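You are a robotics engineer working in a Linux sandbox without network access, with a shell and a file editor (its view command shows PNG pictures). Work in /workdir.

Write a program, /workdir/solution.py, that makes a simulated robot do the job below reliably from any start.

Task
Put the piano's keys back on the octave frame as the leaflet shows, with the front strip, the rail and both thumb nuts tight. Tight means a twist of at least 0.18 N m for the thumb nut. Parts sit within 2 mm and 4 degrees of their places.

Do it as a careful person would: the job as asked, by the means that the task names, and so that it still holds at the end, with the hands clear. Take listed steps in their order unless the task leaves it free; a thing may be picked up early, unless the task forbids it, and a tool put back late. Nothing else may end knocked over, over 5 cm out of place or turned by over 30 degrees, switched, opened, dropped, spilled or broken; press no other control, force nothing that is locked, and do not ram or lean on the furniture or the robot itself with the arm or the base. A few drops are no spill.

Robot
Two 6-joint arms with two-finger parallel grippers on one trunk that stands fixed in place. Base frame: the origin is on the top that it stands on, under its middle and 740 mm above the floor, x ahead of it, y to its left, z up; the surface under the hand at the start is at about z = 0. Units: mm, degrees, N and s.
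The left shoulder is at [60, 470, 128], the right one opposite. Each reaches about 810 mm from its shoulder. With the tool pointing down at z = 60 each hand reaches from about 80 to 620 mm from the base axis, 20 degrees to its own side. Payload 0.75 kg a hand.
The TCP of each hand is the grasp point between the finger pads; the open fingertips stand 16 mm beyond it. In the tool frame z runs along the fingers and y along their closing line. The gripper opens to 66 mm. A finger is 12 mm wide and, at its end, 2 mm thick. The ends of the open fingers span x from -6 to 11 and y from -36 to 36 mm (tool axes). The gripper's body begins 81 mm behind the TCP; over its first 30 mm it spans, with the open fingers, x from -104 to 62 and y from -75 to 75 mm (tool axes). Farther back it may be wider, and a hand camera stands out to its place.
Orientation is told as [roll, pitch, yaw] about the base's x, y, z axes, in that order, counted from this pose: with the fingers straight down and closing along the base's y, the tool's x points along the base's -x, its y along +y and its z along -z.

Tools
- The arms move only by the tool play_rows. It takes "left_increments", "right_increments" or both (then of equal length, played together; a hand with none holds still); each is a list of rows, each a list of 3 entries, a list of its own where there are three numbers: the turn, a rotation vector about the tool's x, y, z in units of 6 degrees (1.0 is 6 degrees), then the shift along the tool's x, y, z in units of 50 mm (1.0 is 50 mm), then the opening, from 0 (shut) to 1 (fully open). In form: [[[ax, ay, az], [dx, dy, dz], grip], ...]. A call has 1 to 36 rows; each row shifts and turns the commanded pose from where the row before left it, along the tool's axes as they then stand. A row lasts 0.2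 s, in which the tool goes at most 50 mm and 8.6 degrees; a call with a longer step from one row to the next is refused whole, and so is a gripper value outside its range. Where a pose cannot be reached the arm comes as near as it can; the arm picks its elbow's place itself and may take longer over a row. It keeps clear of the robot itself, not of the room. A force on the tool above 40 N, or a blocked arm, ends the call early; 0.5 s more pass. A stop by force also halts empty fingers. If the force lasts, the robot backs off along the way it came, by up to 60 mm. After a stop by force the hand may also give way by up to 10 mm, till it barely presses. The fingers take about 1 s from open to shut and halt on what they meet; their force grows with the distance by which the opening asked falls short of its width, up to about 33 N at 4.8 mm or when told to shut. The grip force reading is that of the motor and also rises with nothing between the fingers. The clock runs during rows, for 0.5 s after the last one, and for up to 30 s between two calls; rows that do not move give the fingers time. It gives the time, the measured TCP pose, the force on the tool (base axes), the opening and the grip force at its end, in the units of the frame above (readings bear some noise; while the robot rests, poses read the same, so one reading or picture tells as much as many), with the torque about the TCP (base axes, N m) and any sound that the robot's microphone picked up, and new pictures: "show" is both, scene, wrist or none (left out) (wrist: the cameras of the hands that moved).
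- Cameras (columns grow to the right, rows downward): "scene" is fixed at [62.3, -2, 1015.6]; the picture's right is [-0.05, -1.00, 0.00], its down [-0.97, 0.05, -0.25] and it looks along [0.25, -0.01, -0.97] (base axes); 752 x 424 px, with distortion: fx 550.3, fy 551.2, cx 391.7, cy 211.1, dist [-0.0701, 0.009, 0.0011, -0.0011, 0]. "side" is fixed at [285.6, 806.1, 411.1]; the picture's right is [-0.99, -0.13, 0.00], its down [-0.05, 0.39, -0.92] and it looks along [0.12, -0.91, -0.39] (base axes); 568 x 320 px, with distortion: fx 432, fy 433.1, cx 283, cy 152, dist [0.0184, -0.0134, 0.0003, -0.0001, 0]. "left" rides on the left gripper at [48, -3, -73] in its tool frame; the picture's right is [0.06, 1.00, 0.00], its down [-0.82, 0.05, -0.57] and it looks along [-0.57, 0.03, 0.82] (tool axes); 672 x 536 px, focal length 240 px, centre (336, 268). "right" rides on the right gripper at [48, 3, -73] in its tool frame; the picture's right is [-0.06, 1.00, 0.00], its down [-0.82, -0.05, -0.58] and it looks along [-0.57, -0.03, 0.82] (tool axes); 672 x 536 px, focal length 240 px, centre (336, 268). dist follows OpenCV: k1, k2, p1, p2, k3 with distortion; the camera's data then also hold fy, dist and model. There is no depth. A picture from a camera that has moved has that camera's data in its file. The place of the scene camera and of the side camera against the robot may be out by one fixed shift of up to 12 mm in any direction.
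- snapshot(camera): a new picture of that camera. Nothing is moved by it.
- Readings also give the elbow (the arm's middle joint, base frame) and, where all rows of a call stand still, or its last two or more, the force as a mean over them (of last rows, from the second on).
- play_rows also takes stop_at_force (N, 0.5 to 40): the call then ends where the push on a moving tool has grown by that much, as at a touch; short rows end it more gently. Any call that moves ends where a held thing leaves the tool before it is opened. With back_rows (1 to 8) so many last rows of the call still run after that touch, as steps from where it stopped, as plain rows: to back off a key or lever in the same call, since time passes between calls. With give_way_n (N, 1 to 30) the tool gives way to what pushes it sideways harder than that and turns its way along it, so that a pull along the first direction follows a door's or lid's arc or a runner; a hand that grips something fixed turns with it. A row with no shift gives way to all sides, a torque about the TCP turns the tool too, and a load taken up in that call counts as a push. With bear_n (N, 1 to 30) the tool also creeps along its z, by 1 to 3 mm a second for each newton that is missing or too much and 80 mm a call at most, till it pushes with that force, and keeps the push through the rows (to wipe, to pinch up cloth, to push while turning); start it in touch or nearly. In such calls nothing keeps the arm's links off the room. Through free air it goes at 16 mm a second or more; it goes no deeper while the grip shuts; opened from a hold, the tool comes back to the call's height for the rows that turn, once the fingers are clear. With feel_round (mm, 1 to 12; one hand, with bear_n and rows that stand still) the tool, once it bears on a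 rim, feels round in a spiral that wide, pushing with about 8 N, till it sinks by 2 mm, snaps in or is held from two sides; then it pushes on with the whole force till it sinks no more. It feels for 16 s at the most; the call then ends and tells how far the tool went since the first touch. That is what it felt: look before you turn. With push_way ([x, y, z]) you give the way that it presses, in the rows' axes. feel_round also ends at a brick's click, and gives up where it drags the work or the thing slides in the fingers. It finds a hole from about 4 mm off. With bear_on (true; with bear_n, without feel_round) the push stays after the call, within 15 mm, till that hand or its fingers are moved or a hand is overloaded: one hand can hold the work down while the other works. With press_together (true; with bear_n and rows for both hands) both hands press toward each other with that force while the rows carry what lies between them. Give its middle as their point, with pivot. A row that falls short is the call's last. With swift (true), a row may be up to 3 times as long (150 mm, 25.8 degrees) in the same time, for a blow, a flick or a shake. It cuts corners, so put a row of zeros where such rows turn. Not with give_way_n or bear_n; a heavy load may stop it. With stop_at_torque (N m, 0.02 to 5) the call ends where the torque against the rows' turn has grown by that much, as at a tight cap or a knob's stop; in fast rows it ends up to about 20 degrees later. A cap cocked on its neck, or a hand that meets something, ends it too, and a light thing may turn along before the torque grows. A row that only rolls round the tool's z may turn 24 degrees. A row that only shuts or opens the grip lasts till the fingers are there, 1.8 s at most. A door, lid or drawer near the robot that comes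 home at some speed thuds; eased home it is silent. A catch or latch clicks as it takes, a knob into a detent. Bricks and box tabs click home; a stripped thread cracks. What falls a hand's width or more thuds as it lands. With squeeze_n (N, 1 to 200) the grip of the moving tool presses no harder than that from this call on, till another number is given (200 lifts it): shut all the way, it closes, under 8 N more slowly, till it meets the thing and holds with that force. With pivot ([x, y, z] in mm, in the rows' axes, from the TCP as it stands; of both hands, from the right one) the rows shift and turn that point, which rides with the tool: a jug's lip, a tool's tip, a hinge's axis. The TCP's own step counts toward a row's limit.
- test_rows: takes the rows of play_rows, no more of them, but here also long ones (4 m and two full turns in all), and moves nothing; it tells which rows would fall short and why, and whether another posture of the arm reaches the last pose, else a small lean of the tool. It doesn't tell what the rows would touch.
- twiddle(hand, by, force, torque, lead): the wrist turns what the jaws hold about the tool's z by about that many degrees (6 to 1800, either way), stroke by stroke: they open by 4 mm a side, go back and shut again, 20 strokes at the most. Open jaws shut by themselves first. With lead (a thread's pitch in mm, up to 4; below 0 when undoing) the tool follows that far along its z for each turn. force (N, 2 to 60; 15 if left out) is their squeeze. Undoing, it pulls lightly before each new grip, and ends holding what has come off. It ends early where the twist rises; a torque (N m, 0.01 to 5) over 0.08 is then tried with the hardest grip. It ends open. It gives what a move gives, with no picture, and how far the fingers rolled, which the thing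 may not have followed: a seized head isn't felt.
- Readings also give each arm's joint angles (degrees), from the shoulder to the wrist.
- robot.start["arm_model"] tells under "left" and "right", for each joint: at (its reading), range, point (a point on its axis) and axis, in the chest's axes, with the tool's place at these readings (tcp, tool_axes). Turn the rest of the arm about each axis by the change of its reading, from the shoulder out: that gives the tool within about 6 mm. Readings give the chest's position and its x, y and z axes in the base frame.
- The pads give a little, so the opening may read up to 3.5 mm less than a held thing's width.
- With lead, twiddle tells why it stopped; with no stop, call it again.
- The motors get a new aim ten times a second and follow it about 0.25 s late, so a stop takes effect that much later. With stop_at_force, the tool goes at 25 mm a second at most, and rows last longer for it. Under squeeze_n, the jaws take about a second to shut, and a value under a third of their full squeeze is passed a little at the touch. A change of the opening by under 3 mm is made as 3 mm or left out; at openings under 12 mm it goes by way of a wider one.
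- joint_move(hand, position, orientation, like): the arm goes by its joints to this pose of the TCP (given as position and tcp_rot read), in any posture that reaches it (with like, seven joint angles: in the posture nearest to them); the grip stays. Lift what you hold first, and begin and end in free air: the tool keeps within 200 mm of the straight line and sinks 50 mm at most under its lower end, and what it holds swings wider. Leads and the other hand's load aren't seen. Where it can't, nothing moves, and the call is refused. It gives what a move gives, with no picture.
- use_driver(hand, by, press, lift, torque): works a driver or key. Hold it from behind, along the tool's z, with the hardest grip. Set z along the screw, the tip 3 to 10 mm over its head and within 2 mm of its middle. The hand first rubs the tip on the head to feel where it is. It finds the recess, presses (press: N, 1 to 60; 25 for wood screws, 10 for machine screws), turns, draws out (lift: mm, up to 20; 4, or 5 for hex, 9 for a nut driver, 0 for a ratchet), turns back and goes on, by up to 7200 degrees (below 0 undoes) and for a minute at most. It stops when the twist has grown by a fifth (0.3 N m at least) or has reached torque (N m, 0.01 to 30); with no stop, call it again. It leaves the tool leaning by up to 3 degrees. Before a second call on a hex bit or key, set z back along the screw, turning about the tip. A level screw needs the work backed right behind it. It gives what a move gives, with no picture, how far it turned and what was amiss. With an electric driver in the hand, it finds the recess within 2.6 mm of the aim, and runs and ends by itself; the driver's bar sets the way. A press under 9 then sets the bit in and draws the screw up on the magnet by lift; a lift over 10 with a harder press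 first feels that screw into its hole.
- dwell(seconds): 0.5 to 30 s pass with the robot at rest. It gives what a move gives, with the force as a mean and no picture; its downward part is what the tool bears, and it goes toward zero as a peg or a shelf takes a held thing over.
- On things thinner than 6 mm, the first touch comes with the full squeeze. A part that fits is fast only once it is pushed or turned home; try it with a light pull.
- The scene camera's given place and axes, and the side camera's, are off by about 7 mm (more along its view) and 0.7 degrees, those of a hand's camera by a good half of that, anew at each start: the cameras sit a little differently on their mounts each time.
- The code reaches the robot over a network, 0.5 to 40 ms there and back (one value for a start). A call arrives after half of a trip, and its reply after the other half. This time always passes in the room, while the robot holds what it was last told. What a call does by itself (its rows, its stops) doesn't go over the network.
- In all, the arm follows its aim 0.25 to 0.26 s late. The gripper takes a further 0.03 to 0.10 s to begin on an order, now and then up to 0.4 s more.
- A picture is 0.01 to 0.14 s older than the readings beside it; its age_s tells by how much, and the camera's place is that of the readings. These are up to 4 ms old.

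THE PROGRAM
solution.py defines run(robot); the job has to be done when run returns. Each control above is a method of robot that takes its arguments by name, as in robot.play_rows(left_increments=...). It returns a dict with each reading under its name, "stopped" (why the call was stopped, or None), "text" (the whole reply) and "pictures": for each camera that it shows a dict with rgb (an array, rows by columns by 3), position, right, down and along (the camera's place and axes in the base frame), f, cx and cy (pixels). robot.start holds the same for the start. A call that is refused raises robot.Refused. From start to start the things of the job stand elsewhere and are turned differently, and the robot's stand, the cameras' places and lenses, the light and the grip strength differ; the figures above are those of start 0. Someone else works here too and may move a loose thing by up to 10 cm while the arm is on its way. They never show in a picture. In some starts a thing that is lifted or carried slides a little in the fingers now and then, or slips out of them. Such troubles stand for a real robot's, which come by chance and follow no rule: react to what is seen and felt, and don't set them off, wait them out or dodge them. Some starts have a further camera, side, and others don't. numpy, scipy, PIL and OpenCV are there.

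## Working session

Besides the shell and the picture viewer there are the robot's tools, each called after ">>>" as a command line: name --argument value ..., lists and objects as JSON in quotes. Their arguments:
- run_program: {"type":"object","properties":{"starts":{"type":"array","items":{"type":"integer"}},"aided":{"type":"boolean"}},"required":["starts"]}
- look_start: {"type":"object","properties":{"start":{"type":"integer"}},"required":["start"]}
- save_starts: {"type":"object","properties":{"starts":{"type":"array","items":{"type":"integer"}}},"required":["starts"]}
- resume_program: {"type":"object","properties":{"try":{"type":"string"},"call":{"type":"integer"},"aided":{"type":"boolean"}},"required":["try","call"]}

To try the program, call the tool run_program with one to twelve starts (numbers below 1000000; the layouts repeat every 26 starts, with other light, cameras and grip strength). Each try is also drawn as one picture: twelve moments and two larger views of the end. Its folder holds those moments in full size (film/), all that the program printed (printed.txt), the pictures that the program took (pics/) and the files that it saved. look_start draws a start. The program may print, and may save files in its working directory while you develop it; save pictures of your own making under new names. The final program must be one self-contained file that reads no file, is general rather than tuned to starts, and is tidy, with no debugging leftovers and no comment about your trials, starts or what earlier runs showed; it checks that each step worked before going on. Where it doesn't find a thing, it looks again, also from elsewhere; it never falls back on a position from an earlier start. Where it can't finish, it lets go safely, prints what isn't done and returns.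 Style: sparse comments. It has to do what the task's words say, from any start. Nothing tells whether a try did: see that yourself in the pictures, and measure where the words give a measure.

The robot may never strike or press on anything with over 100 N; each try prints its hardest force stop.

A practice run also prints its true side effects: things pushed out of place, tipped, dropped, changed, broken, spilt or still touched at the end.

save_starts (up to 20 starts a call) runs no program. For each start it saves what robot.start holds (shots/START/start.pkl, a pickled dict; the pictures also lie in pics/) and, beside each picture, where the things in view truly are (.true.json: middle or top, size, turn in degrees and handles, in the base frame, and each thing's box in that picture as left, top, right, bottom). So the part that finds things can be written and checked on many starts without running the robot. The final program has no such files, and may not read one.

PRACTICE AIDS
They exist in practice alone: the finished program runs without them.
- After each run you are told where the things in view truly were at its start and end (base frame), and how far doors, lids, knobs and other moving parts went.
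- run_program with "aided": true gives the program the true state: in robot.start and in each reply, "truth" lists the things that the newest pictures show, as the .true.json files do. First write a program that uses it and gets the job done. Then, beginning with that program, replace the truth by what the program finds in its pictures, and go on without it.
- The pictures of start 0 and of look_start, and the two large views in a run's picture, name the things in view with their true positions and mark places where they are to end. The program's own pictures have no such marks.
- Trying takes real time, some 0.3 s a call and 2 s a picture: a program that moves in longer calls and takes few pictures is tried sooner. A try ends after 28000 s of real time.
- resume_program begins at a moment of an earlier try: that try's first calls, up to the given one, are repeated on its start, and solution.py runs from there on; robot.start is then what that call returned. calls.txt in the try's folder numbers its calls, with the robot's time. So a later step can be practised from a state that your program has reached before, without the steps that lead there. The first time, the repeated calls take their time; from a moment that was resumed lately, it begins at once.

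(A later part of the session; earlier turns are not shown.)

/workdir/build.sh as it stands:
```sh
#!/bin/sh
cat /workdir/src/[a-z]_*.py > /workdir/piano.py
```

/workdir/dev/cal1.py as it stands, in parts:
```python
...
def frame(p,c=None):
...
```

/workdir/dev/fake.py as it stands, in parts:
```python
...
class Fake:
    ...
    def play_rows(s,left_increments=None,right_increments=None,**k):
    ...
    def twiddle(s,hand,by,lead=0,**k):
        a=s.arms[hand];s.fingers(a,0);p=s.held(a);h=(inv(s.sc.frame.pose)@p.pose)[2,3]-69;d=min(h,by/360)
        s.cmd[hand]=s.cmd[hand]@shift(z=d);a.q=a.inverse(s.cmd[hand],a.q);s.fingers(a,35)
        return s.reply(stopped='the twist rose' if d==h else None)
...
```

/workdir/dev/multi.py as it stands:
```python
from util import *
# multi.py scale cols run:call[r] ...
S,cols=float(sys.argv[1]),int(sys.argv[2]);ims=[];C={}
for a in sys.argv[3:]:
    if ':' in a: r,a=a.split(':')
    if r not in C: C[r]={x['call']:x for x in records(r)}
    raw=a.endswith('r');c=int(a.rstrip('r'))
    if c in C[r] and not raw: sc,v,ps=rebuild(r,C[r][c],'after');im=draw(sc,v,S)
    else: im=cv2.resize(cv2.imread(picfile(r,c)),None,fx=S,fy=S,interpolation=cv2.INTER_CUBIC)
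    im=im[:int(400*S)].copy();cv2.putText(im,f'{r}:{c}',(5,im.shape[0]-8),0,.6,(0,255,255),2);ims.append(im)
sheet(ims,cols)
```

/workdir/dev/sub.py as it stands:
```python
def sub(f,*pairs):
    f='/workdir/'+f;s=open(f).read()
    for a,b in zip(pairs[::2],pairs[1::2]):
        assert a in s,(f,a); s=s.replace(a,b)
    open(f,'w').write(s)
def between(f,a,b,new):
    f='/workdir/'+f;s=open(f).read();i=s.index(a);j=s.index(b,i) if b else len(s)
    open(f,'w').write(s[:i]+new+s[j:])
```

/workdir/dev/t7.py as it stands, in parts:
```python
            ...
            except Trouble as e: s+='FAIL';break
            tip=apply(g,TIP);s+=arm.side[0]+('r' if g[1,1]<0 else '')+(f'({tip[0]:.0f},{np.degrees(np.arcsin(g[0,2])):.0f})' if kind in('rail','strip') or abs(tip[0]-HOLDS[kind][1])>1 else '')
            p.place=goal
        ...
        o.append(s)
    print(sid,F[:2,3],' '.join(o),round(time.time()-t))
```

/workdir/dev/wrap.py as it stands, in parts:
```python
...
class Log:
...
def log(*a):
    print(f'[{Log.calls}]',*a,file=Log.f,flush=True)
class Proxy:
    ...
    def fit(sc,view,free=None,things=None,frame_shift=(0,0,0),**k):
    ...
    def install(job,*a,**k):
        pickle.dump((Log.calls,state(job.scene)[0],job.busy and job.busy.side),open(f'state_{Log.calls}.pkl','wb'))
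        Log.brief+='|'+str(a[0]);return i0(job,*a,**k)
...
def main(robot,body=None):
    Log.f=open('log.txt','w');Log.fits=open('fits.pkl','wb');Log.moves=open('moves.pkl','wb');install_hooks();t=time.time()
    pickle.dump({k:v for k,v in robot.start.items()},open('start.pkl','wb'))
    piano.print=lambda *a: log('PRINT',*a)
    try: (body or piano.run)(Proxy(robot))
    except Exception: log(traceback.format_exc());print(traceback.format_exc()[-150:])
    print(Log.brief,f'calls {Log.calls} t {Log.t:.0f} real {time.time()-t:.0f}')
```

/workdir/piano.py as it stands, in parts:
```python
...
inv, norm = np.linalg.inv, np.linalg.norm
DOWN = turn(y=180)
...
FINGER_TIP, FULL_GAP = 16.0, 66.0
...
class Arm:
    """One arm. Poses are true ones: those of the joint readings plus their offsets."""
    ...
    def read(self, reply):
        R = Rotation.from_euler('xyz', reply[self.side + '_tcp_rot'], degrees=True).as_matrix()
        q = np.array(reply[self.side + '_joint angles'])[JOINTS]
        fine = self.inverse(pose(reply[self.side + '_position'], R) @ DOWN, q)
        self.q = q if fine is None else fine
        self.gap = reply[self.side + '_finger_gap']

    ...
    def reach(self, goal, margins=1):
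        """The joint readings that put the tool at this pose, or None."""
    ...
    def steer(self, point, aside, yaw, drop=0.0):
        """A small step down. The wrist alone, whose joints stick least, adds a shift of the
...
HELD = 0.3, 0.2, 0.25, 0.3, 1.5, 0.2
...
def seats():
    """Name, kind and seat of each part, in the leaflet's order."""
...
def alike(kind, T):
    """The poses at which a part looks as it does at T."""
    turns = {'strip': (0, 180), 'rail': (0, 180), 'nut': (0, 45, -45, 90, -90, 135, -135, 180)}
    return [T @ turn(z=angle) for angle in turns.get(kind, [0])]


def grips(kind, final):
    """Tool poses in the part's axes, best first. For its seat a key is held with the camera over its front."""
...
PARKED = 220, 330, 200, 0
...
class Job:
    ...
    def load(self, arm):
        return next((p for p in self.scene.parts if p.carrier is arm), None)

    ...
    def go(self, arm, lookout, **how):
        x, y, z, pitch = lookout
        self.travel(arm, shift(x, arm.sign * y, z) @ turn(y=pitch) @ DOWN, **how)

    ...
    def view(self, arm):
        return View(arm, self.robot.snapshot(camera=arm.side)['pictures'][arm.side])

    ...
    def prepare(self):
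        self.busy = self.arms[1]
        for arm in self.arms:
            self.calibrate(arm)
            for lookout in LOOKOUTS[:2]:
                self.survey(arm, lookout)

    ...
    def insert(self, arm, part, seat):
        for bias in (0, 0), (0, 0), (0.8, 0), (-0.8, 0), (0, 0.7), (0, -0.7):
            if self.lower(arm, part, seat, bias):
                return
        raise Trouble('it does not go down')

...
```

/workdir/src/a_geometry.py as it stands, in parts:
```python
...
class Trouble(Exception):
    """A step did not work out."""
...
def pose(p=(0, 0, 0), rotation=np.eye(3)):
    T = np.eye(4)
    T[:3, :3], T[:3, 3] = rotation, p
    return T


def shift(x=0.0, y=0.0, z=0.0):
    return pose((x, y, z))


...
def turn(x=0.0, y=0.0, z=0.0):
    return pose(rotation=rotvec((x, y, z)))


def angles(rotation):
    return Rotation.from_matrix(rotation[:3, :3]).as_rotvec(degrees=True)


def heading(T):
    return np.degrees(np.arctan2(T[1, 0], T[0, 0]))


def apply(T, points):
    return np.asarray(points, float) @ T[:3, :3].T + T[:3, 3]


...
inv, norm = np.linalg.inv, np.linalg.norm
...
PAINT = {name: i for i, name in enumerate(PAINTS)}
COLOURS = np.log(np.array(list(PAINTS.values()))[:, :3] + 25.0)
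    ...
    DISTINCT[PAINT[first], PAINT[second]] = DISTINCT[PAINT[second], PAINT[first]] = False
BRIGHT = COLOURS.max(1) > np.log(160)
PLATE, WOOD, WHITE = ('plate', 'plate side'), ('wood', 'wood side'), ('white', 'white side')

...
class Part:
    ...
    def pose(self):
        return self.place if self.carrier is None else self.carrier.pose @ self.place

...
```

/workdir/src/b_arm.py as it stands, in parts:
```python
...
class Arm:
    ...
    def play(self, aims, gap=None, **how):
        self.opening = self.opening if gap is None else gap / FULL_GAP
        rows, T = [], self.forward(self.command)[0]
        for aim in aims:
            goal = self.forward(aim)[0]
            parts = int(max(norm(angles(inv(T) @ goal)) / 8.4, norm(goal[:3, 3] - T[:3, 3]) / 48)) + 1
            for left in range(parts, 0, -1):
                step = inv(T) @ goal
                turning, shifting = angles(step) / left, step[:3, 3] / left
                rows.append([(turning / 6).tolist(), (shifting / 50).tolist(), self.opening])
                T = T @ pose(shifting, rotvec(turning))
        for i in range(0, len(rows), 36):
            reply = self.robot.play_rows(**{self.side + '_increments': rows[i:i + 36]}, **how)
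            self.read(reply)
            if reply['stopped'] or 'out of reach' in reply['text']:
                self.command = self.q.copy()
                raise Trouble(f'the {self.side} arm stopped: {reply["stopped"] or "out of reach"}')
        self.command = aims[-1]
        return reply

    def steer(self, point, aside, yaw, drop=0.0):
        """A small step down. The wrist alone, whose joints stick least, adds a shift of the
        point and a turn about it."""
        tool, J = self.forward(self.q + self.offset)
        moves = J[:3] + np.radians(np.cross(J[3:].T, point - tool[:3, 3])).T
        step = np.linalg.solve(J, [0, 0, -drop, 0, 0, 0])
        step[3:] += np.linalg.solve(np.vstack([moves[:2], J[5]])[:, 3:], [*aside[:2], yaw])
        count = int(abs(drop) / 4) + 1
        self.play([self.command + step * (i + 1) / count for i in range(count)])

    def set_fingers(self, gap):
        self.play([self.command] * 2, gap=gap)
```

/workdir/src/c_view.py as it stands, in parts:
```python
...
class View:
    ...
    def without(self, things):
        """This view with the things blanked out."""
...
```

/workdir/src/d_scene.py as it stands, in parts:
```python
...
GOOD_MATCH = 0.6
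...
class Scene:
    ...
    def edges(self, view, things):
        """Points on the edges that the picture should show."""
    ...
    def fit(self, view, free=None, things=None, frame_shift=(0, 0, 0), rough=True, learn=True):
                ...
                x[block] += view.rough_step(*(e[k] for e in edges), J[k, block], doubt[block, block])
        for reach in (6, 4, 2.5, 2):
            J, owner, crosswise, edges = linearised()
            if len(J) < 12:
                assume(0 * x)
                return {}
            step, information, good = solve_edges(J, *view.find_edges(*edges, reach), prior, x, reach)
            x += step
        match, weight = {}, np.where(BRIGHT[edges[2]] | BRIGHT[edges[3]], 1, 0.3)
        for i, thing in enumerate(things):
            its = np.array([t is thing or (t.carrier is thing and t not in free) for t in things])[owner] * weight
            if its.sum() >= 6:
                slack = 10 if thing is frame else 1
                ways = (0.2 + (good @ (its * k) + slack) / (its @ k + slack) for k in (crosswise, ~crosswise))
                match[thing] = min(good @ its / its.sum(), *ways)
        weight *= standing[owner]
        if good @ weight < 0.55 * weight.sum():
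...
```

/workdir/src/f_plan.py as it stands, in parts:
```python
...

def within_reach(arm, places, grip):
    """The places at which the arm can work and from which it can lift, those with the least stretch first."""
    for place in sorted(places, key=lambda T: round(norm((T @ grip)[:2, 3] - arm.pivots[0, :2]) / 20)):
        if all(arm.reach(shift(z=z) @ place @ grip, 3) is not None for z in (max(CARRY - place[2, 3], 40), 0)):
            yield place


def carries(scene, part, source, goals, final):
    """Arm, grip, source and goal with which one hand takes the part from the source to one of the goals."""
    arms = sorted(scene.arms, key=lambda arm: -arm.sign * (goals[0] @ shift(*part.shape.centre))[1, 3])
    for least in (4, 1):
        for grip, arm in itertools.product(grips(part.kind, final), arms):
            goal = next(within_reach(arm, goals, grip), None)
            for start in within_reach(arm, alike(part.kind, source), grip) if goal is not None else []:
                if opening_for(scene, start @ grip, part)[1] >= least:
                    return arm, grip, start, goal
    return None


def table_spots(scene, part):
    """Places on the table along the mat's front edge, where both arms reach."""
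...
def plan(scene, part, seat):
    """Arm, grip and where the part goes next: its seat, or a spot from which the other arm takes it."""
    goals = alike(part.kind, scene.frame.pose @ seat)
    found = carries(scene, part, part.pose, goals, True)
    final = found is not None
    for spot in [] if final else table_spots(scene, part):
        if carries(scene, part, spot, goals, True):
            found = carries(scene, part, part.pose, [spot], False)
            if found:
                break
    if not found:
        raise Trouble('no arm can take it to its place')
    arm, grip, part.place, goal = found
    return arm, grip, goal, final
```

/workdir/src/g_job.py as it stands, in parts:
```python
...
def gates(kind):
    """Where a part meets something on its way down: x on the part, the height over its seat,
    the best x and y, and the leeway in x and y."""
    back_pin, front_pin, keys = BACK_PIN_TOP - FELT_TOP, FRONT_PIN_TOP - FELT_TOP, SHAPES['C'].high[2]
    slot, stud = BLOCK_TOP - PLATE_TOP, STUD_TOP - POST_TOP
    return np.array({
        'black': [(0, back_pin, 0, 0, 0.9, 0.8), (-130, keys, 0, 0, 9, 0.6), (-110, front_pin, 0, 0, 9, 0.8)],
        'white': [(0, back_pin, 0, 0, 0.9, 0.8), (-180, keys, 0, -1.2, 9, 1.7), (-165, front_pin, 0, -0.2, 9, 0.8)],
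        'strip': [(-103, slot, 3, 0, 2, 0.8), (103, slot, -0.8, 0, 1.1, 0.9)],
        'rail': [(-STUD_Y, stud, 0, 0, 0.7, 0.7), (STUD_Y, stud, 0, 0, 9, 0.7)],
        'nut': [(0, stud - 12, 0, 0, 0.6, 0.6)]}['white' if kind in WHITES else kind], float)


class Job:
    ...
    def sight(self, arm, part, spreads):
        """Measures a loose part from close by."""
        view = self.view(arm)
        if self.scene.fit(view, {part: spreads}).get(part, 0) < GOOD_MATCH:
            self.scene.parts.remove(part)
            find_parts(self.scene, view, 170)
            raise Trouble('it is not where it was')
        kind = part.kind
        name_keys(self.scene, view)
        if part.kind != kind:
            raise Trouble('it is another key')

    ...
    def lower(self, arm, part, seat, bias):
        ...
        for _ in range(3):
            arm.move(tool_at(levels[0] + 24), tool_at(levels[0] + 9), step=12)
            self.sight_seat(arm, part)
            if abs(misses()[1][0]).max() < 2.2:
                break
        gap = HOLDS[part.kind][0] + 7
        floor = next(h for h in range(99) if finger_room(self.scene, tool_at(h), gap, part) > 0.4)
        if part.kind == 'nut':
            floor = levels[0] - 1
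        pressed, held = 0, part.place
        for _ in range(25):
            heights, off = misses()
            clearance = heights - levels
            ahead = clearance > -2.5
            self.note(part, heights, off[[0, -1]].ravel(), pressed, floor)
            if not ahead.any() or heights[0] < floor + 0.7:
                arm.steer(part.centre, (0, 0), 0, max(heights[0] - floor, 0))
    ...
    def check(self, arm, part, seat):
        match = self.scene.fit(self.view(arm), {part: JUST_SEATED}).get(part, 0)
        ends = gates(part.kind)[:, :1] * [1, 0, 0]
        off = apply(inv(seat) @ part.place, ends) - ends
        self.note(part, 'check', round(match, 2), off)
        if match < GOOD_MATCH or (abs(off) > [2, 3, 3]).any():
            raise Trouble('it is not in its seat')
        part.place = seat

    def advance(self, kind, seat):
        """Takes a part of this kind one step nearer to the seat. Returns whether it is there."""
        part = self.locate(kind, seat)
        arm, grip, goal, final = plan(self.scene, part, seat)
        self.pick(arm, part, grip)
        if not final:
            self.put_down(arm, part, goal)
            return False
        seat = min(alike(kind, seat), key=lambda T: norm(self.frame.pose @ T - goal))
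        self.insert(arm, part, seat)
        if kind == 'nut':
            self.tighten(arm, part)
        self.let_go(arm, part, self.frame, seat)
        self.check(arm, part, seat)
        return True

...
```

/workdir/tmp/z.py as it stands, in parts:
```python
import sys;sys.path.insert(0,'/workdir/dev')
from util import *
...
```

```bash
cd /workdir; cat > tmp/e1.py <<'EOF'
import sys;sys.path.insert(0,'/workdir/dev')
from sub import *
sub('src/f_plan.py',"def within_reach(arm, places, grip):","def within_reach(arm, places, grip, margins):","place @ grip, 3) is","place @ grip, margins) is",
"goals, final):","goals, final, margins):","goals, grip), None)","goals, grip, margins), None)","source), grip) if","source), grip, margins) if")
between('src/f_plan.py',"    found = carries(scene, part, part.pose, goals, True)",None,'''    for margins in (3, 2, 1.4):
        found = carries(scene, part, part.pose, goals, True, margins)
        final = found is not None
        for spot in table_spots(scene, part):
            if not found and carries(scene, part, spot, goals, True, margins):
                found = carries(scene, part, part.pose, [spot], False, 3)
        if found:
            arm, grip, part.place, goal = found
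            return arm, grip, goal, final
    raise Trouble('no arm can take it to its place')


''')
sub('dev/t7.py',"    print(sid,F[:2,3],' '.join(o),round(time.time()-t))","    print(sid,F[:2,3].round().astype(int),round(heading(F)),''.join(o).count('>'),*[x for x in o if 'FAIL' in x],*o[-4:])",
"s+=arm.side[0]+","s+=arm.side[0]+(f'{arm.reach(shift(z=40)@goal@g)[2]:.0f}' if final and kind in('rail','strip','nut') else '')+")
EOF
python tmp/e1.py; ./build.sh; python dev/t7.py $(seq 0 25)
```

```text
0 [302 -34] 1 4 strip:l78(-55,0) rail:r69(-55,0) nut:l64 nut:l>r81
1 [302 -30] -3 4 strip:l81(-55,0) rail:r70(-55,0) nut:l62 nut:l>r82
2 [303 -20] -1 4 strip:l83(-55,0) rail:r69(-65,0) nut:l67 nut:l>r79
3 [311  25] -1 5 strip:l94(-55,0) rail:l75(-55,10) nut:l77 nut:l>r65
4 [289   2] -3 3 strip:l91(-55,0) rail:r67(-65,0) nut:l74 nut:l>r77
5 [299  -1] -4 3 strip:l90(-55,0) rail:r66(-65,0) nut:l71 nut:l>r77
6 [289 -13] -5 4 strip:l88(-55,0) rail:r69(-55,0) nut:l69 nut:l>r82
7 [290  23] -3 4 strip:l96(-55,0) rail:l71(-65,0) nut:l79 nut:l>r72
8 [300 -32] -2 4 strip:l80(-55,0) rail:r71(-55,0) nut:l63 nut:l>r83
9 [301 -18] -3 4 strip:l85(-55,0) rail:r67(-55,0) nut:l66 nut:l>r80
10 [294  91] -3 6 strip:l111(-55,0) rail:l84(-55,0) nut:l92 nut:l22
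11 [288 -24] 1 3 strip:l82(-55,0) rail:r69(-55,0) nut:l70 nut:l>r81
12 [298  -1] -2 3 strip:l89(-55,0) rail:r73(-55,10) nut:l72 nut:l>r76
13 [266  24] -6 4 strip:l99(-55,0) rail:l72(-55,0) nut:l82 nut:l>r78
14 [299 -21] -4 4 strip:l84(-55,0) rail:r69(-55,0) nut:l65 nut:l>r81
15 [300  20] 1 5 strip:l93(-55,0) rail:l67(-55,0) nut:l79 nut:l>r67
16 [279  58] -5 6 strip:l106(-55,0) rail:l79(-55,0) nut:l88 nut:l>r65
17 [287 -19] 1 3 strip:l84(-55,0) rail:r68(-55,0) nut:l72 nut:l>r80
18 [299 -22] -3 4 strip:l84(-55,0) rail:r69(-55,0) nut:l66 nut:l>r81
19 [293  87] -3 7 strip:l111(-55,0) rail:l83(-55,0) nut:l92 nut:l>r49
20 [297   0] -1 3 strip:l89(-55,0) rail:r73(-55,10) nut:l74 nut:l>r75
21 [310 -21] 2 4 strip:l81(-55,0) rail:r74(-55,10) nut:l67 nut:l>r75
22 [293  -4] 2 4 strip:l87(-55,0) rail:r73(-55,10) nut:l75 nut:l>r75
23 [303 -12] -1 4 strip:l85(-55,0) rail:r67(-65,0) nut:l69 nut:l>r77
24 [289  -1] -2 3 strip:l90(-55,0) rail:r67(-65,0) nut:l74 nut:l>r77
25 [292  12] -2 5 strip:l93(-55,0) rail:l75(-55,10) nut:l77 nut:l>r74
```

```bash
cd /workdir; cat > tmp/z.py <<'EOF'
import sys;sys.path.insert(0,'/workdir/dev')
from util import *
st=pickle.load(open('shots/0/start.pkl','rb'));arms=[Arm(types.SimpleNamespace(start=st),s) for s in('left','right')]
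g=grips('nut',1)[0]
for F in(shift(294,91)@turn(z=-3),shift(293,87)@turn(z=-3)):
  for a in arms:
    for T in alike('nut',F@seats()[-1][2])[:3]:
        print(a.side,[a.reach(shift(z=z)@T@g,0) for z in(0,40)])
EOF
python tmp/z.py | sed 's/array//g; s/\.[0-9][0-9]//g'
```

```text
left [([58, 50, 36,  0, 93, 55]), ([ 58,  54,  21,   0, 104,  55])]
left [([ 58,  50,  36,   0,  93, 100]), ([ 58,  53,  21,   0, 104, 100])]
left [([58, 50, 36,  0, 93, 10]), ([ 58,  54,  21,   0, 104,  10])]
right [([56, 41, 53,  0, 85, 59]), ([56, 40, 46,  0, 92, 59])]
right [([56, 41, 53,  0, 85, 14]), ([56, 40, 46,  0, 92, 14])]
right [([ 56,  41,  53,   0,  85, 104]), ([ 56,  40,  46,   0,  92, 104])]
left [([59, 51, 34,  0, 94, 56]), None]
left [([ 59,  51,  34,   0,  94, 101]), None]
left [([59, 51, 34,  0, 94, 11]), None]
right [([56, 40, 55,  0, 84, 59]), ([56, 39, 48,  0, 91, 59])]
right [([56, 40, 55,  0, 84, 14]), ([56, 39, 48,  0, 91, 14])]
right [([ 56,  40,  55,   0,  84, 104]), ([ 56,  39,  48,   0,  91, 104])]
```

```bash
cd /workdir; python - <<'EOF'
import sys;sys.path.insert(0,'/workdir/dev')
from sub import *
sub('src/f_plan.py',"            for start in within_reach(arm, alike(part.kind, source), grip, margins) if goal is not None else []:","            starts = within_reach(arm, alike(part.kind, source), grip, min(margins, 2))\n            for start in starts if goal is not None else []:","[spot], False, 3)","[spot], False, margins)")
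EOF
./build.sh; python dev/t7.py 10 19 16; cat > solution.py <<'EOF'
import sys,os;sys.path.insert(0,'/workdir/dev')
from wrap import *
def tighten(job,arm,part):
    def tell(tag):
        m=job.scene.fit(job.view(arm),{part:(1,1,5,1,1,.1) if part.carrier is not arm else HELD})
        log(tag,'nut',(inv(job.frame.pose)@part.pose)[:3,3],'tool',(inv(job.frame.pose)@arm.pose)[:3,3],angles(arm.pose@DOWN),'q',arm.q,arm.gap,Log.last)
    for i in range(2):
        arm.steer(part.centre,(0,0),0,3);tell('press')
    for by in (90,360,720,1800,1800,1800):
        r=job.robot.twiddle(hand=arm.side,by=by,force=15,torque=0.3,lead=1.0);arm.read(r);arm.command=arm.q.copy();arm.opening=arm.gap/FULL_GAP
        if part.carrier is arm: part.place=job.seat@shift(z=(inv(job.frame.pose@job.seat)@part.pose)[2,3]);part.carrier=job.frame
        tell(by)
        if r['stopped']: break
Job.tighten=tighten
ins=Job.insert
def insert(job,arm,part,seat): job.seat=seat;ins(job,arm,part,seat)
Job.insert=insert
def body(robot):
    job=Job(robot);job.prepare();n=int(os.getcwd().split('start')[-1])
    for name,kind,seat in {0:seats()[12:],3:seats()[13:],10:seats()[12:],16:seats()[14:]}.get(n,seats()):
        try: job.install(kind,seat)
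        except Trouble:
            if job.load(job.busy): raise
    job.go(job.busy,PARKED)
def run(robot): main(robot,body)
EOF
timeout 500 python dev/fake.py 16 50 2>&1 | tail -4
```

```text
10 [294  91] -3 7 strip:l111(-55,0) rail:l84(-55,0) nut:l92 nut:l>r46
19 [293  87] -3 7 strip:l111(-55,0) rail:l83(-55,0) nut:l92 nut:l>r49
16 [279  58] -5 6 strip:l106(-55,0) rail:l79(-55,0) nut:l88 nut:l>r65
ssss|nut pLTc|nut p (cut)
seated 1 calls 51
```

>>> run_program --starts '[0,3,10]'

```text
start 0: the program ran to its end; ended at 607 s after 260 calls; force stops 0; side effects: none; picture: runs/020_start0/film.png
truly, at the start (base frame, mm): octave frame middle [302.0, -34.0, 48.0], turned -89.0 degrees; red-dot key middle [312.0, 281.0, 22.0], turned -89.0 degrees; black piano key middle [327.0, -292.0, 28.0], turned -89.0 degrees; orange-dot key middle [324.0, -194.0, 22.0], turned -89.0 degrees; black piano key middle [328.0, -334.0, 28.0], turned -89.0 degrees; yellow-dot key middle [315.0, 181.0, 22.0], turned -89.0 degrees; green-dot key middle [325.0, -244.0, 22.0], turned -89.0 degrees; black piano key middle [329.0, -376.0, 28.0], turned -89.0 degrees; blue-dot key middle [311.0, 331.0, 22.0], turned -89.0 degrees; black piano key middle [446.0, -275.0, 28.0], turned 1.0 degrees; purple-dot key middle [316.0, 131.0, 22.0], turned -89.0 degrees; black piano key middle [488.0, -274.0, 28.0], turned 1.0 degrees; pink-dot key middle [314.0, 231.0, 22.0], turned -89.0 degrees; front strip middle [464.0, 234.0, 25.0], turned -89.0 degrees; key rail middle [470.0, -30.0, 19.0], turned -89.0 degrees; thumb nut middle [188.0, 263.0, 21.0], turned -89.0 degrees
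truly, at the end (base frame, mm): octave frame middle [302.0, -34.0, 48.0], turned -89.0 degrees; red-dot key middle [312.0, 281.0, 22.0], turned -89.0 degrees; black piano key middle [327.0, -292.0, 28.0], turned -89.0 degrees; orange-dot key middle [324.0, -194.0, 22.0], turned -89.0 degrees; black piano key middle [328.0, -334.0, 28.0], turned -89.0 degrees; yellow-dot key middle [315.0, 181.0, 22.0], turned -89.0 degrees; green-dot key middle [325.0, -244.0, 22.0], turned -89.0 degrees; black piano key middle [329.0, -376.0, 28.0], turned -89.0 degrees; blue-dot key middle [311.0, 331.0, 22.0], turned -89.0 degrees; black piano key middle [446.0, -275.0, 28.0], turned 1.0 degrees; purple-dot key middle [316.0, 131.0, 22.0], turned -89.0 degrees; black piano key middle [488.0, -274.0, 28.0], turned 1.0 degrees; pink-dot key middle [314.0, 231.0, 22.0], turned -89.0 degrees; front strip middle [199.0, -37.0, 39.0], turned -89.0 degrees; key rail middle [368.0, -33.0, 64.0], turned -89.0 degrees; thumb nut middle [147.0, 0.0, 9.0], turned -75.0 degrees
ssss|strip pLc<48:it is not in its seat>|rail sssspLc|nut pLTc<122:it is not in its seat>|nut pdp<139:it is not where it was>Rsssssssssp<169:it is not where it was>Rsssssssssp<199:it is not where it was>Rsssssssssp<229:it is not where it was>Rsssssssssp<259:it is not where it was>R<259:too many tries> calls 260 t 607 real 928

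start 3: the program ran to its end; ended at 148 s after 67 calls; force stops 0; side effects: key rail is still touched; picture: runs/020_start3/film.png
truly, at the start (base frame, mm): octave frame middle [311.0, 25.0, 48.0], turned -91.0 degrees; red-dot key middle [334.0, 339.0, 22.0], turned -91.0 degrees; black piano key middle [326.0, -233.0, 28.0], turned -91.0 degrees; orange-dot key middle [326.0, -135.0, 22.0], turned -91.0 degrees; black piano key middle [325.0, -275.0, 28.0], turned -91.0 degrees; yellow-dot key middle [332.0, 239.0, 22.0], turned -91.0 degrees; green-dot key middle [325.0, -185.0, 22.0], turned -91.0 degrees; black piano key middle [324.0, -317.0, 28.0], turned -91.0 degrees; blue-dot key middle [335.0, 389.0, 22.0], turned -91.0 degrees; black piano key middle [445.0, -221.0, 28.0], turned -1.0 degrees; purple-dot key middle [332.0, 189.0, 22.0], turned -91.0 degrees; black piano key middle [487.0, -222.0, 28.0], turned -1.0 degrees; pink-dot key middle [333.0, 289.0, 22.0], turned -91.0 degrees; front strip middle [483.0, 287.0, 25.0], turned -91.0 degrees; key rail middle [479.0, 22.0, 19.0], turned -91.0 degrees; thumb nut middle [198.0, 339.0, 21.0], turned -131.0 degrees
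truly, at the end (base frame, mm): octave frame middle [311.0, 25.0, 48.0], turned -91.0 degrees; red-dot key middle [334.0, 339.0, 22.0], turned -91.0 degrees; black piano key middle [326.0, -233.0, 28.0], turned -91.0 degrees; orange-dot key middle [326.0, -135.0, 22.0], turned -91.0 degrees; black piano key middle [325.0, -275.0, 28.0], turned -91.0 degrees; yellow-dot key middle [332.0, 239.0, 22.0], turned -91.0 degrees; green-dot key middle [325.0, -185.0, 22.0], turned -91.0 degrees; black piano key middle [324.0, -317.0, 28.0], turned -91.0 degrees; blue-dot key middle [335.0, 389.0, 22.0], turned -91.0 degrees; black piano key middle [445.0, -221.0, 28.0], turned -1.0 degrees; purple-dot key middle [332.0, 189.0, 22.0], turned -91.0 degrees; black piano key middle [487.0, -222.0, 28.0], turned -1.0 degrees; pink-dot key middle [333.0, 289.0, 22.0], turned -91.0 degrees; front strip middle [483.0, 287.0, 25.0], turned -91.0 degrees; key rail middle [377.0, 23.0, 64.0], turned -91.0 degrees; thumb nut middle [378.0, 128.0, 85.0], turned -8.0 degrees
21, in move
    raise Trouble(f'the {self.side} arm cannot reach {goal[:3, 3].round()}')
piano.Trouble: the left arm cannot reach [373.0 131.0 116.0]

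ssss|rail spLc|nut pLTRs<67:the left arm cannot reach [373.0 131.0 116.0]>Rs<67:the left arm cannot reach [373.0 131.0 116.0]>Rs<67:the left arm cannot reach [373.0 131.0 116.0]>Rs<67:the left arm cannot reach [373.0 131.0 116.0]>Rs<67:the left arm cannot reach [373.0 131.0 116.0]>R<67:too many tries>|nut s<67:the left arm cannot reach [373.0 131.0 116.0]>Rs<67:the left arm cannot reach [373.0 131.0 116.0]>Rs<67:the left arm cannot reach [373.0 131.0 116.0]>Rs<67:the left arm cannot reach [373.0 131.0 116.0]>Rs<67:the left arm cannot reach [373.0 131.0 116.0]>Rs<67:the left arm cannot reach [373.0 131.0 116.0]>R<67:too many tries> calls 67 t 148 real 276

start 10: the program ran to its end; ended at 364 s after 138 calls; force stops 0; side effects: key nut1 is still touched; picture: runs/020_start10/film.png
truly, at the start (base frame, mm): octave frame middle [294.0, 91.0, 48.0], turned -93.0 degrees; red-dot key middle [331.0, 404.0, 22.0], turned -93.0 degrees; black piano key middle [297.0, -168.0, 28.0], turned -93.0 degrees; orange-dot key middle [302.0, -70.0, 22.0], turned -93.0 degrees; black piano key middle [294.0, -210.0, 28.0], turned -93.0 degrees; yellow-dot key middle [324.0, 305.0, 22.0], turned -93.0 degrees; green-dot key middle [299.0, -120.0, 22.0], turned -93.0 degrees; black piano key middle [292.0, -252.0, 28.0], turned -93.0 degrees; blue-dot key middle [334.0, 454.0, 22.0], turned -93.0 degrees; black piano key middle [417.0, -161.0, 28.0], turned -3.0 degrees; purple-dot key middle [321.0, 255.0, 22.0], turned -93.0 degrees; black piano key middle [459.0, -163.0, 28.0], turned -3.0 degrees; pink-dot key middle [327.0, 354.0, 22.0], turned -93.0 degrees; front strip middle [477.0, 345.0, 25.0], turned -93.0 degrees; key rail middle [461.0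, 81.0, 19.0], turned -93.0 degrees; thumb nut middle [205.0, 397.0, 21.0], turned -93.0 degrees
truly, at the end (base frame, mm): octave frame middle [293.0, 91.0, 48.0], turned -93.0 degrees; red-dot key middle [331.0, 404.0, 22.0], turned -93.0 degrees; black piano key middle [297.0, -168.0, 28.0], turned -93.0 degrees; orange-dot key middle [302.0, -70.0, 22.0], turned -93.0 degrees; black piano key middle [294.0, -210.0, 28.0], turned -93.0 degrees; yellow-dot key middle [325.0, 304.0, 22.0], turned -93.0 degrees; green-dot key middle [299.0, -120.0, 22.0], turned -93.0 degrees; black piano key middle [292.0, -252.0, 28.0], turned -93.0 degrees; blue-dot key middle [334.0, 454.0, 22.0], turned -93.0 degrees; black piano key middle [417.0, -161.0, 28.0], turned -3.0 degrees; purple-dot key middle [321.0, 255.0, 22.0], turned -93.0 degrees; black piano key middle [459.0, -163.0, 28.0], turned -3.0 degrees; pink-dot key middle [328.0, 354.0, 22.0], turned -93.0 degrees; front strip middle [191.0, 98.0, 39.0], turned -93.0 degrees; key rail middle [359.0, 87.0, 64.0], turned -93.0 degrees; thumb nut middle [352.0, -17.0, 92.0], turned -92.0 degrees
**k)
                ~~^^^^^^^^^^^^
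  File "/workdir/piano.py", line 1239, in recover
    raise Trouble('still holding')
piano.Trouble: still holding

ssss|strip ssspLc<52:it is not in its seat>|rail pLc<75:it is not in its seat>|nut pLTc<104:it is not in its seat>|nut pdpL<138:the frame is not where it was>R<138:still holding> calls 138 t 364 real 641
```

```bash
cd /workdir; for s in 0 3 10; do grep "twiddle\|\] [0-9]* nut\|press\|check [0-9]" runs/020_start$s/log.txt | sed "s/{'hand.*'by'://; s/, 'force.*1.0}//; s/\.0 / /g; s/| fr.*//" | cut -c1-330 | head -22; echo; done | head -50
```

```text
[48]    strip check 0.96 [[-0.2  0.1  6.1] [-0.2  0.2  4.1]] 
[88]    rail check 0.9 [[-0 -0.3  1.4] [-0  0  1.1]] 
[111] press nut [ 66.7 104  78.3] tool [ 67.3 103.9  99.6] [ 0.1 -0.2  0.5] q [51.7 31.3 69  1.6 80.9 54.9] 27 fr 0.81 nut 0.90 hand [-4.3 -0  5.2] [ 0.1  1 -0.0]
[113] press nut [ 66.9 104  76.3] tool [ 67.6 103.9  97.6] [ 0.2 -0.3  0.5] q [51.7 31.4 69.3  1.6 80.5 54.9] 27 fr 0.80 nut 0.90 hand [-4.3 -0  5.2] [ 0.1  1.1 -0.0]
[114] twiddle  90 None ['t: 167.6', 'fingers rolled: 90.0', 'strokes: 2'] [364.3, 76.5, 96.3] [-1.9, 2.0, 0.8]
[115] 90 nut [ 66.5 103.3  75.7] tool [ 66.2 102.7  95.2] [  0.1   0.2 -89.3] q [ 51.7  31.6  69.2   1.6  80.7 -34.9] 42.4 fr 0.65 nut 0.83
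[116] twiddle  360 None ['t: 232.8', 'fingers rolled: 358.0', 'strokes: 7'] [365.1, 74.5, 99.2] [-0.8, 1.2, 0.2]
[117] 360 nut [ 66.2 104  75.0] tool [ 65.5 103.4  98.3] [  0.6  -1.6 152.3] q [  51.9   32.2   67.7    1   82.1 -153.2] 63.7 fr 0.82 nut 0.90
[118] twiddle  720 the twist at the wrist rose to the torque asked for ['t: 300.6', 'fingers rolled: 145.0', 'strokes: 4', 'stopped: the twist at the wrist rose to the torque asked for'] [365.7, 75.8, 85.3] [0.8, -0.8, -0.1]
[119] 720 nut [ 66.5 103.6  74.4] tool [ 66.9 102.6  84.1] [  -0.5    0.7 -101.0] q [ 51.4  32.6  69.6   2  79.7 -47.0] 66 fr 0.75 nut 0.90
[122]    nut check 0.86 [[ 0.1 -0.4  4.1]] 

[40]    rail check 0.95 [[-0.1  0.5  2.0] [-0.1  0.4  1.2]] 
[60] press nut [ 66.9 104.2  78.6] tool [ 66.7 104.1  99.9] [-0 -0.4 -0.3] q [48.2 23 82.3 -1.2 72 45.4] 27 fr 0.71 nut 0.90 hand [-5.1 -0.1  5.3] [ 0.1  0.5 -0.0]
[62] press nut [ 66.4 103.7  76.3] tool [ 66.3 103.7  97.6] [-0.1 -0.3 -0.3] q [48.2 23.2 82.5 -1.1 71.7 45.4] 27 fr 0.81 nut 0.93 hand [-5.1 -0  5.3] [ 0.1  0.7 -0.0]
[63] twiddle  90 None ['t: 103.8', 'fingers rolled: 90.0', 'strokes: 2'] [377.6, 123.4, 97.2] [-3.2, 2.6, 0.4]
[64] 90 nut [ 66.4 103.4  75.6] tool [ 66.3 104.6  95.0] [ -0.2   0.4 -90.4] q [ 47.9  23.6  82.3  -1  72.1 -45.0] 42.3 fr 0.69 nut 0.88
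[65] twiddle  360 the arm has no room for the strokes ['t: 146.2', 'fingers rolled: 162.0', 'strokes: 5', 'stopped: the arm has no room for the strokes'] [376.7, 121.2, 88.3] [2.0, -0.4, 2.0]
[66] 360 nut [ 66.1 104.1  75.6] tool [ 64.6 105.3  86.4] [  1.2  -1.2 138.7] q [  48.5   24.6   82.3   -1.7   71.6 -175.2] 25.2 fr 0.92 nut 0.88

[52]    strip check 1 [[-0.5  0.3  7.1] [-0.6  0.3 -0.7]] 
[75]    rail check 0.94 [[ 0.5 -0.2  4.2] [ 0.5  0.1  0.8]] 
[93] press nut [ 66.9 103.9  78.8] tool [ 67.7 103.7  99.7] [ 0.3 -0.2 -3.9] q [41.5 14.9 94.9  0.9 71.7 42.2] 26.9 fr 0.63 nut 0.91 hand [-4.2 -0.1  4.8] [ 0.1  0.7 -0.0]
[95] press nut [ 67.2 103.9  77.2] tool [ 68 103.6  98.1] [ 0.3 -0.1 -3.9] q [41.5 15 95.1  0.9 71.5 42.2] 26.9 fr 0.64 nut 0.91 hand [-4.2 -0.1  4.8] [ 0.1  0.8 -0.0]
[96] twiddle  90 None ['t: 144.8', 'fingers rolled: 90.0', 'strokes: 2'] [366.4, 195.7, 97.6] [0.5, -0.1, 3.5]
[97] 90 nut [ 67 103.3  75.4] tool [ 66.7 102.8  94.7] [  0.1  -0 -93.4] q [ 41.4  15.3  95.1   0.9  71.3 -47.2] 42.2 fr 0.65 nut 0.88
[98] twiddle  360 None ['t: 232.2', 'fingers rolled: 262.0', 'strokes: 8'] [367.1, 198.1, 88.9] [-0.7, 2.3, 2.6]
[99] 360 nut [ 65.9 103.9  74.7] tool [ 65.6 107.5  86.0] [  1  -0.9 152.8] q [  41.3   16   95.7    0.5   70.5 -161.1] 65.9 fr 0.79 nut 0.88
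[100] twiddle  720 the grip shut on nothing ['t: 303.9', 'fingers rolled: 171.0', 'strokes: 3', 'stopped: the grip shut on nothing'] [371.3, 200.7, 87.1] [-0.5, 1.7, 1.8]
[101] 720 nut [ 66.2 103.6  74.6] tool [ 69.9 108.2  84.3] [  -0.8    2.2 -129.6] q [ 40.5  17.3  94.3   0.6  72.1 -84.3] 24.8 fr 0.74 nut 0.88
[104]    nut check 0.9 [[-0.1 -0.4  4.7]] 
```

```bash
cd /workdir; grep "\[13[5-9]\]\|\[169\]" runs/020_start0/log.txt | cut -c1-150;  grep "\[13[2-8]\]" runs/020_start10/log.txt | cut -c1-170; python dev/multi.py 1 2 020_0:139 119 020_10:138 020_0:48
```

```text
[136] pick right nut  t=329
[139]  fit r fr 0.00 nut 0.00 [144.9   1.6  76.8] off [-0.1  0.7 -0.7 -0.1  1.4 -2.2] F [300.1 -34.9] 0.7 0.3s
[139] TROUBLE in pick it is not where it was
[139] recover t=338
[139] survey left (300, 60, 230, 0) t=338
[169]  fit r fr 0.00 nut 0.00 [146.9   2.6  74.6] off [-0.4  0.5 -0.3  0.2  1.1 -2.6] F [300.0 -34.6] 0.8 0.2s
[169] TROUBLE in pick it is not where it was
[169] recover t=404
[169] survey left (300, 60, 230, 0) t=404
[132]  fit r fr 0.75 nut 0.95 hand [-3.6  0.0  3.5] [-0.1  1.1  0.0] [358.8 -14.4 111.2] off [-2.2 -0.5  0.4  5.1 -0.5 -3.8] F [298.3  93.2] -3.8 0.3s
[132]    nut [22.6] [0.1 0.7 0.1 0.7] 0 12.5 | fr 0.75 nut 0.95 hand [-3.6  0.0  3.5] [-0.1  1.1  0.0] fz 0.3
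[134]  fit r fr 0.62 nut 0.96 hand [-3.6  0.0  3.5] [-0.0  1.1  0.0] [358.2 -15.3 102.6] off [-2.3 -0.4  0.5  5.1 -0.6 -3.8] F [298.4  93.3] -3.8 0.3s
[134]    nut [14.0] [-0.6 -0.5 -0.6 -0.5] 0 12.5 | fr 0.62 nut 0.96 hand [-3.6  0.0  3.5] [-0.0  1.1  0.0] fz 3.0
[136]  fit r fr 0.61 nut 0.96 hand [-3.6  0.0  3.5] [-0.0  1.2  0.0] [358.3 -15.2 102.6] off [-2.3 -0.4  0.5  5.1 -0.6 -3.7] F [298.5  93.4] -3.7 0.3s
[136]    nut [14.0] [-0.8 -0.6 -0.8 -0.6] 0 12.5 | fr 0.61 nut 0.96 hand [-3.6  0.0  3.5] [-0.0  1.2  0.0] fz -1.4
[138]  fit r fr 0.60 nut 0.96 hand [-3.6  0.0  3.5] [-0.0  1.2  0.0] [358.2 -15.2 102.5] off [-2.3 -0.4  0.5  5.2 -0.6 -3.7] F [298.5  93.4] -3.7 0.3s
[138]  fit r fr 0.59 nut 0.96 hand [-3.6  0.0  3.4] [0.1 1.3 0.0] [358.3 -15.2 102.5] off [-2.3 -0.4  0.5  5.2 -0.6 -3.7] F [298.6  93.4] -3.7 0.4s
[138] TROUBLE in lower the frame is not where it was
[138] recover t=364
[138] TROUBLE in recover still holding
[138] Traceback (most recent call last):
```

View /workdir/tmp/a.jpg

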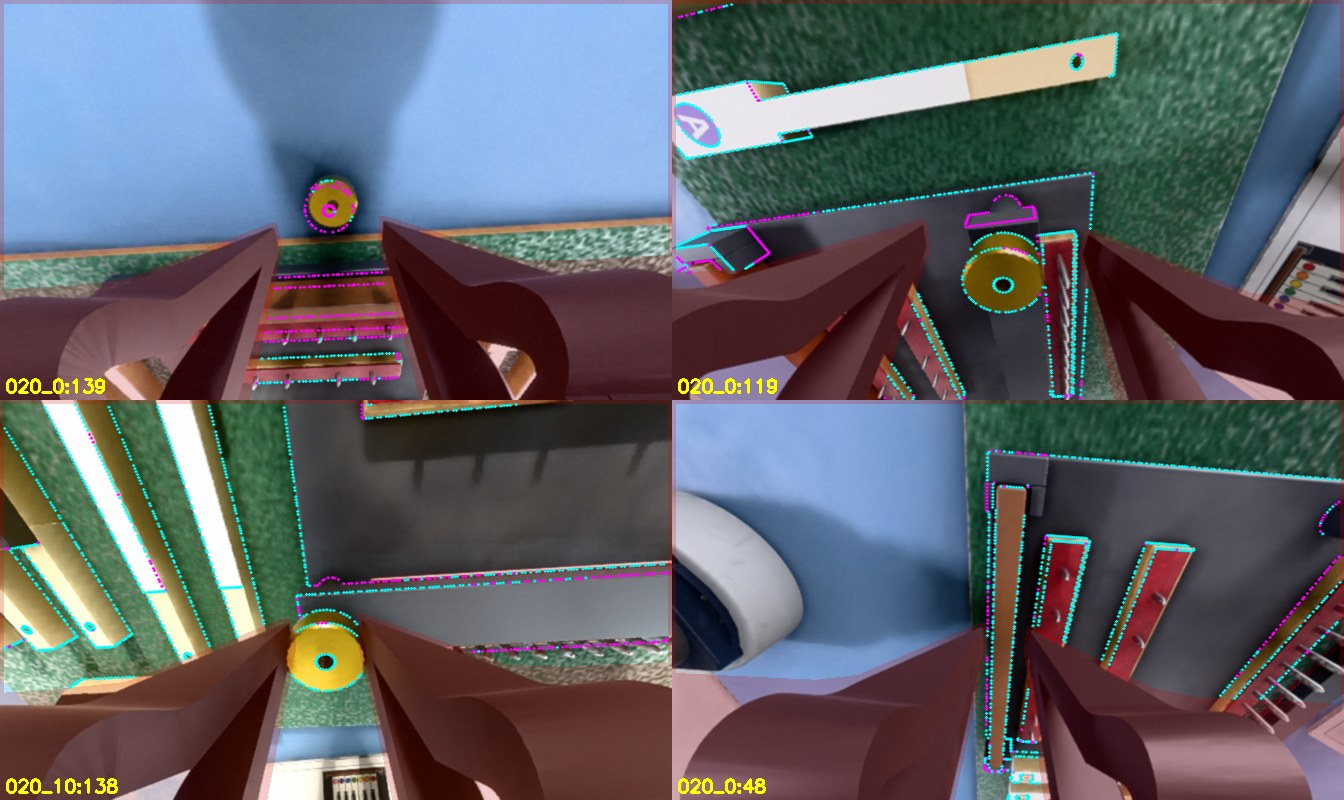

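```bash
cd /workdir; cat > tmp/e1.py <<'EOF'
import sys;sys.path.insert(0,'/workdir/dev')
from sub import *
between('src/b_arm.py',"        for i in range(0, len(rows), 36):","    def steer(",'''        reply = self.send(rows, **how)
        self.command = aims[-1]
        return reply

    def send(self, rows, **how):
        for i in range(0, len(rows), 36):
            reply = self.robot.play_rows(**{self.side + '_increments': rows[i:i + 36]}, **how)
            self.read(reply)
            if reply['stopped'] or 'out of reach' in reply['text']:
                self.command = self.q.copy()
                raise Trouble(f'the {self.side} arm stopped: {reply["stopped"] or "out of reach"}')
        return reply

    def roll(self, angle, step=20):
        """Turns the tool about its z by the last joint alone. Returns the torque that this leaves."""
        count = int(abs(angle) / step) + 1
        turns = [angle / count / 6] * count + [0] * 3
        reply = self.send([[[0, 0, float(t)], [0, 0, 0], self.opening] for t in turns])
        self.command = self.command - [0, 0, 0, 0, 0, angle]
        return -self.pose[:3, 2] @ reply[self.side + '_torque']

''')
sub('src/b_arm.py',"""    def set_fingers(self, gap):
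        self.play([self.command] * 2, gap=gap)""","""    def set_fingers(self, gap, **how):
        self.play([self.command] * 2, gap=gap, **how)""")
sub('src/g_job.py',"""        if self.scene.fit(view, {part: spreads}).get(part, 0) < GOOD_MATCH:
""","""        built = [self.frame] + [p for p in self.scene.parts if p.carrier is self.frame]
        if all(self.scene.fit(v, {part: spreads}).get(part, 0) < GOOD_MATCH for v in (view, view.without(built))):
""","(abs(off) > [2, 3, 3]).any()","(abs(off) > [2, 3, {'strip': 12, 'rail': 7}.get(part.kind, 3)]).any()",
"floor = levels[0] - 1","floor = 7","(0, stud - 12, 0, 0, 0.6, 0.6)","(0, stud - 12, 0, 0, 0.7, 0.7)","self.tighten(arm, part)","self.tighten(arm, part, seat)")
sub('src/d_scene.py',"np.where(BRIGHT[edges[2]] | BRIGHT[edges[3]], 1, 0.3)","TELLING[edges[2], edges[3]]")
sub('src/a_geometry.py',"BRIGHT = COLOURS.max(1) > np.log(160)\n","""# Edges between dark paints are often lost in gloss or shade, so they say less about a match.
TELLING = np.where(np.maximum.outer(COLOURS.max(1), COLOURS.max(1)) > np.log(160), 1, 0.3)
TELLING[PAINT['plate'], PAINT['plate side']] = TELLING[PAINT['plate side'], PAINT['plate']] = 0.1
""")
EOF
python tmp/e1.py; ./build.sh; cat > solution.py <<'EOF'
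import sys,os;sys.path.insert(0,'/workdir/dev')
from wrap import *
def tighten(job,arm,part,seat):
    def tell(tag):
        m=job.scene.fit(job.view(arm),{part:(.5,.5,2,.3,.3,.1)})
        log('N',tag,'nut',part.place[:3,3],'tool',(inv(job.frame.pose)@arm.pose)[:3,3],angles(arm.pose@DOWN)[:2],Log.last)
    arm.set_fingers(37);part.carrier,part.place=job.frame,shift(z=6.5)@seat
    sq=6;base=[]
    for k in range(16):
        back=arm.roll(arm.command[5]-160);tell('open')
        off=apply(job.frame.pose@seat,[0,0,22])-arm.pose[:3,3]
        if norm(off[:2])>1.2 or off[2]<-1.5: arm.steer(arm.pose[:3,3],off*.8,0,max(-off[2],0))
        arm.set_fingers(0,squeeze_n=sq);g=arm.gap;ts=[]
        for a in (80,80,80,80): ts.append((round(arm.roll(a),3),round(arm.q[5]-arm.command[5],2)))
        log('N stroke',k,'sq',sq,'back',round(back,3),'gap',g,arm.gap,[tuple(map(float,t)) for t in ts],(inv(job.frame.pose)@arm.pose)[:3,3],Log.force)
        base=base or [ts[0][0]];top=max(abs(t[0]-base[0]) for t in ts)
        arm.set_fingers(37)
        if top>.4: break
        if top>.06 or k>9: sq+=4
    tell('end');arm.roll(arm.command[5]-50);arm.set_fingers(37,squeeze_n=200)
Job.tighten=tighten
def body(robot):
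    job=Job(robot);job.prepare();n=int(os.getcwd().split('start')[-1])
    for name,kind,seat in {26:seats()[13:],29:seats()[13:15]}.get(n,seats()):
        try: job.install(kind,seat)
        except Trouble:
            if job.load(job.busy): raise
    job.go(job.busy,PARKED)
def run(robot): main(robot,body)
EOF
sed -i 's/s.start=pickle.load(open(f.\/workdir\/shots\/{sid}/sid%=26;&/' dev/fake.py; timeout 500 python dev/fake.py 29 110 2>&1 | tail -4
```

```text
ssss|rail ssspLc|nut pLT (cut)
seated 1 calls 111
```

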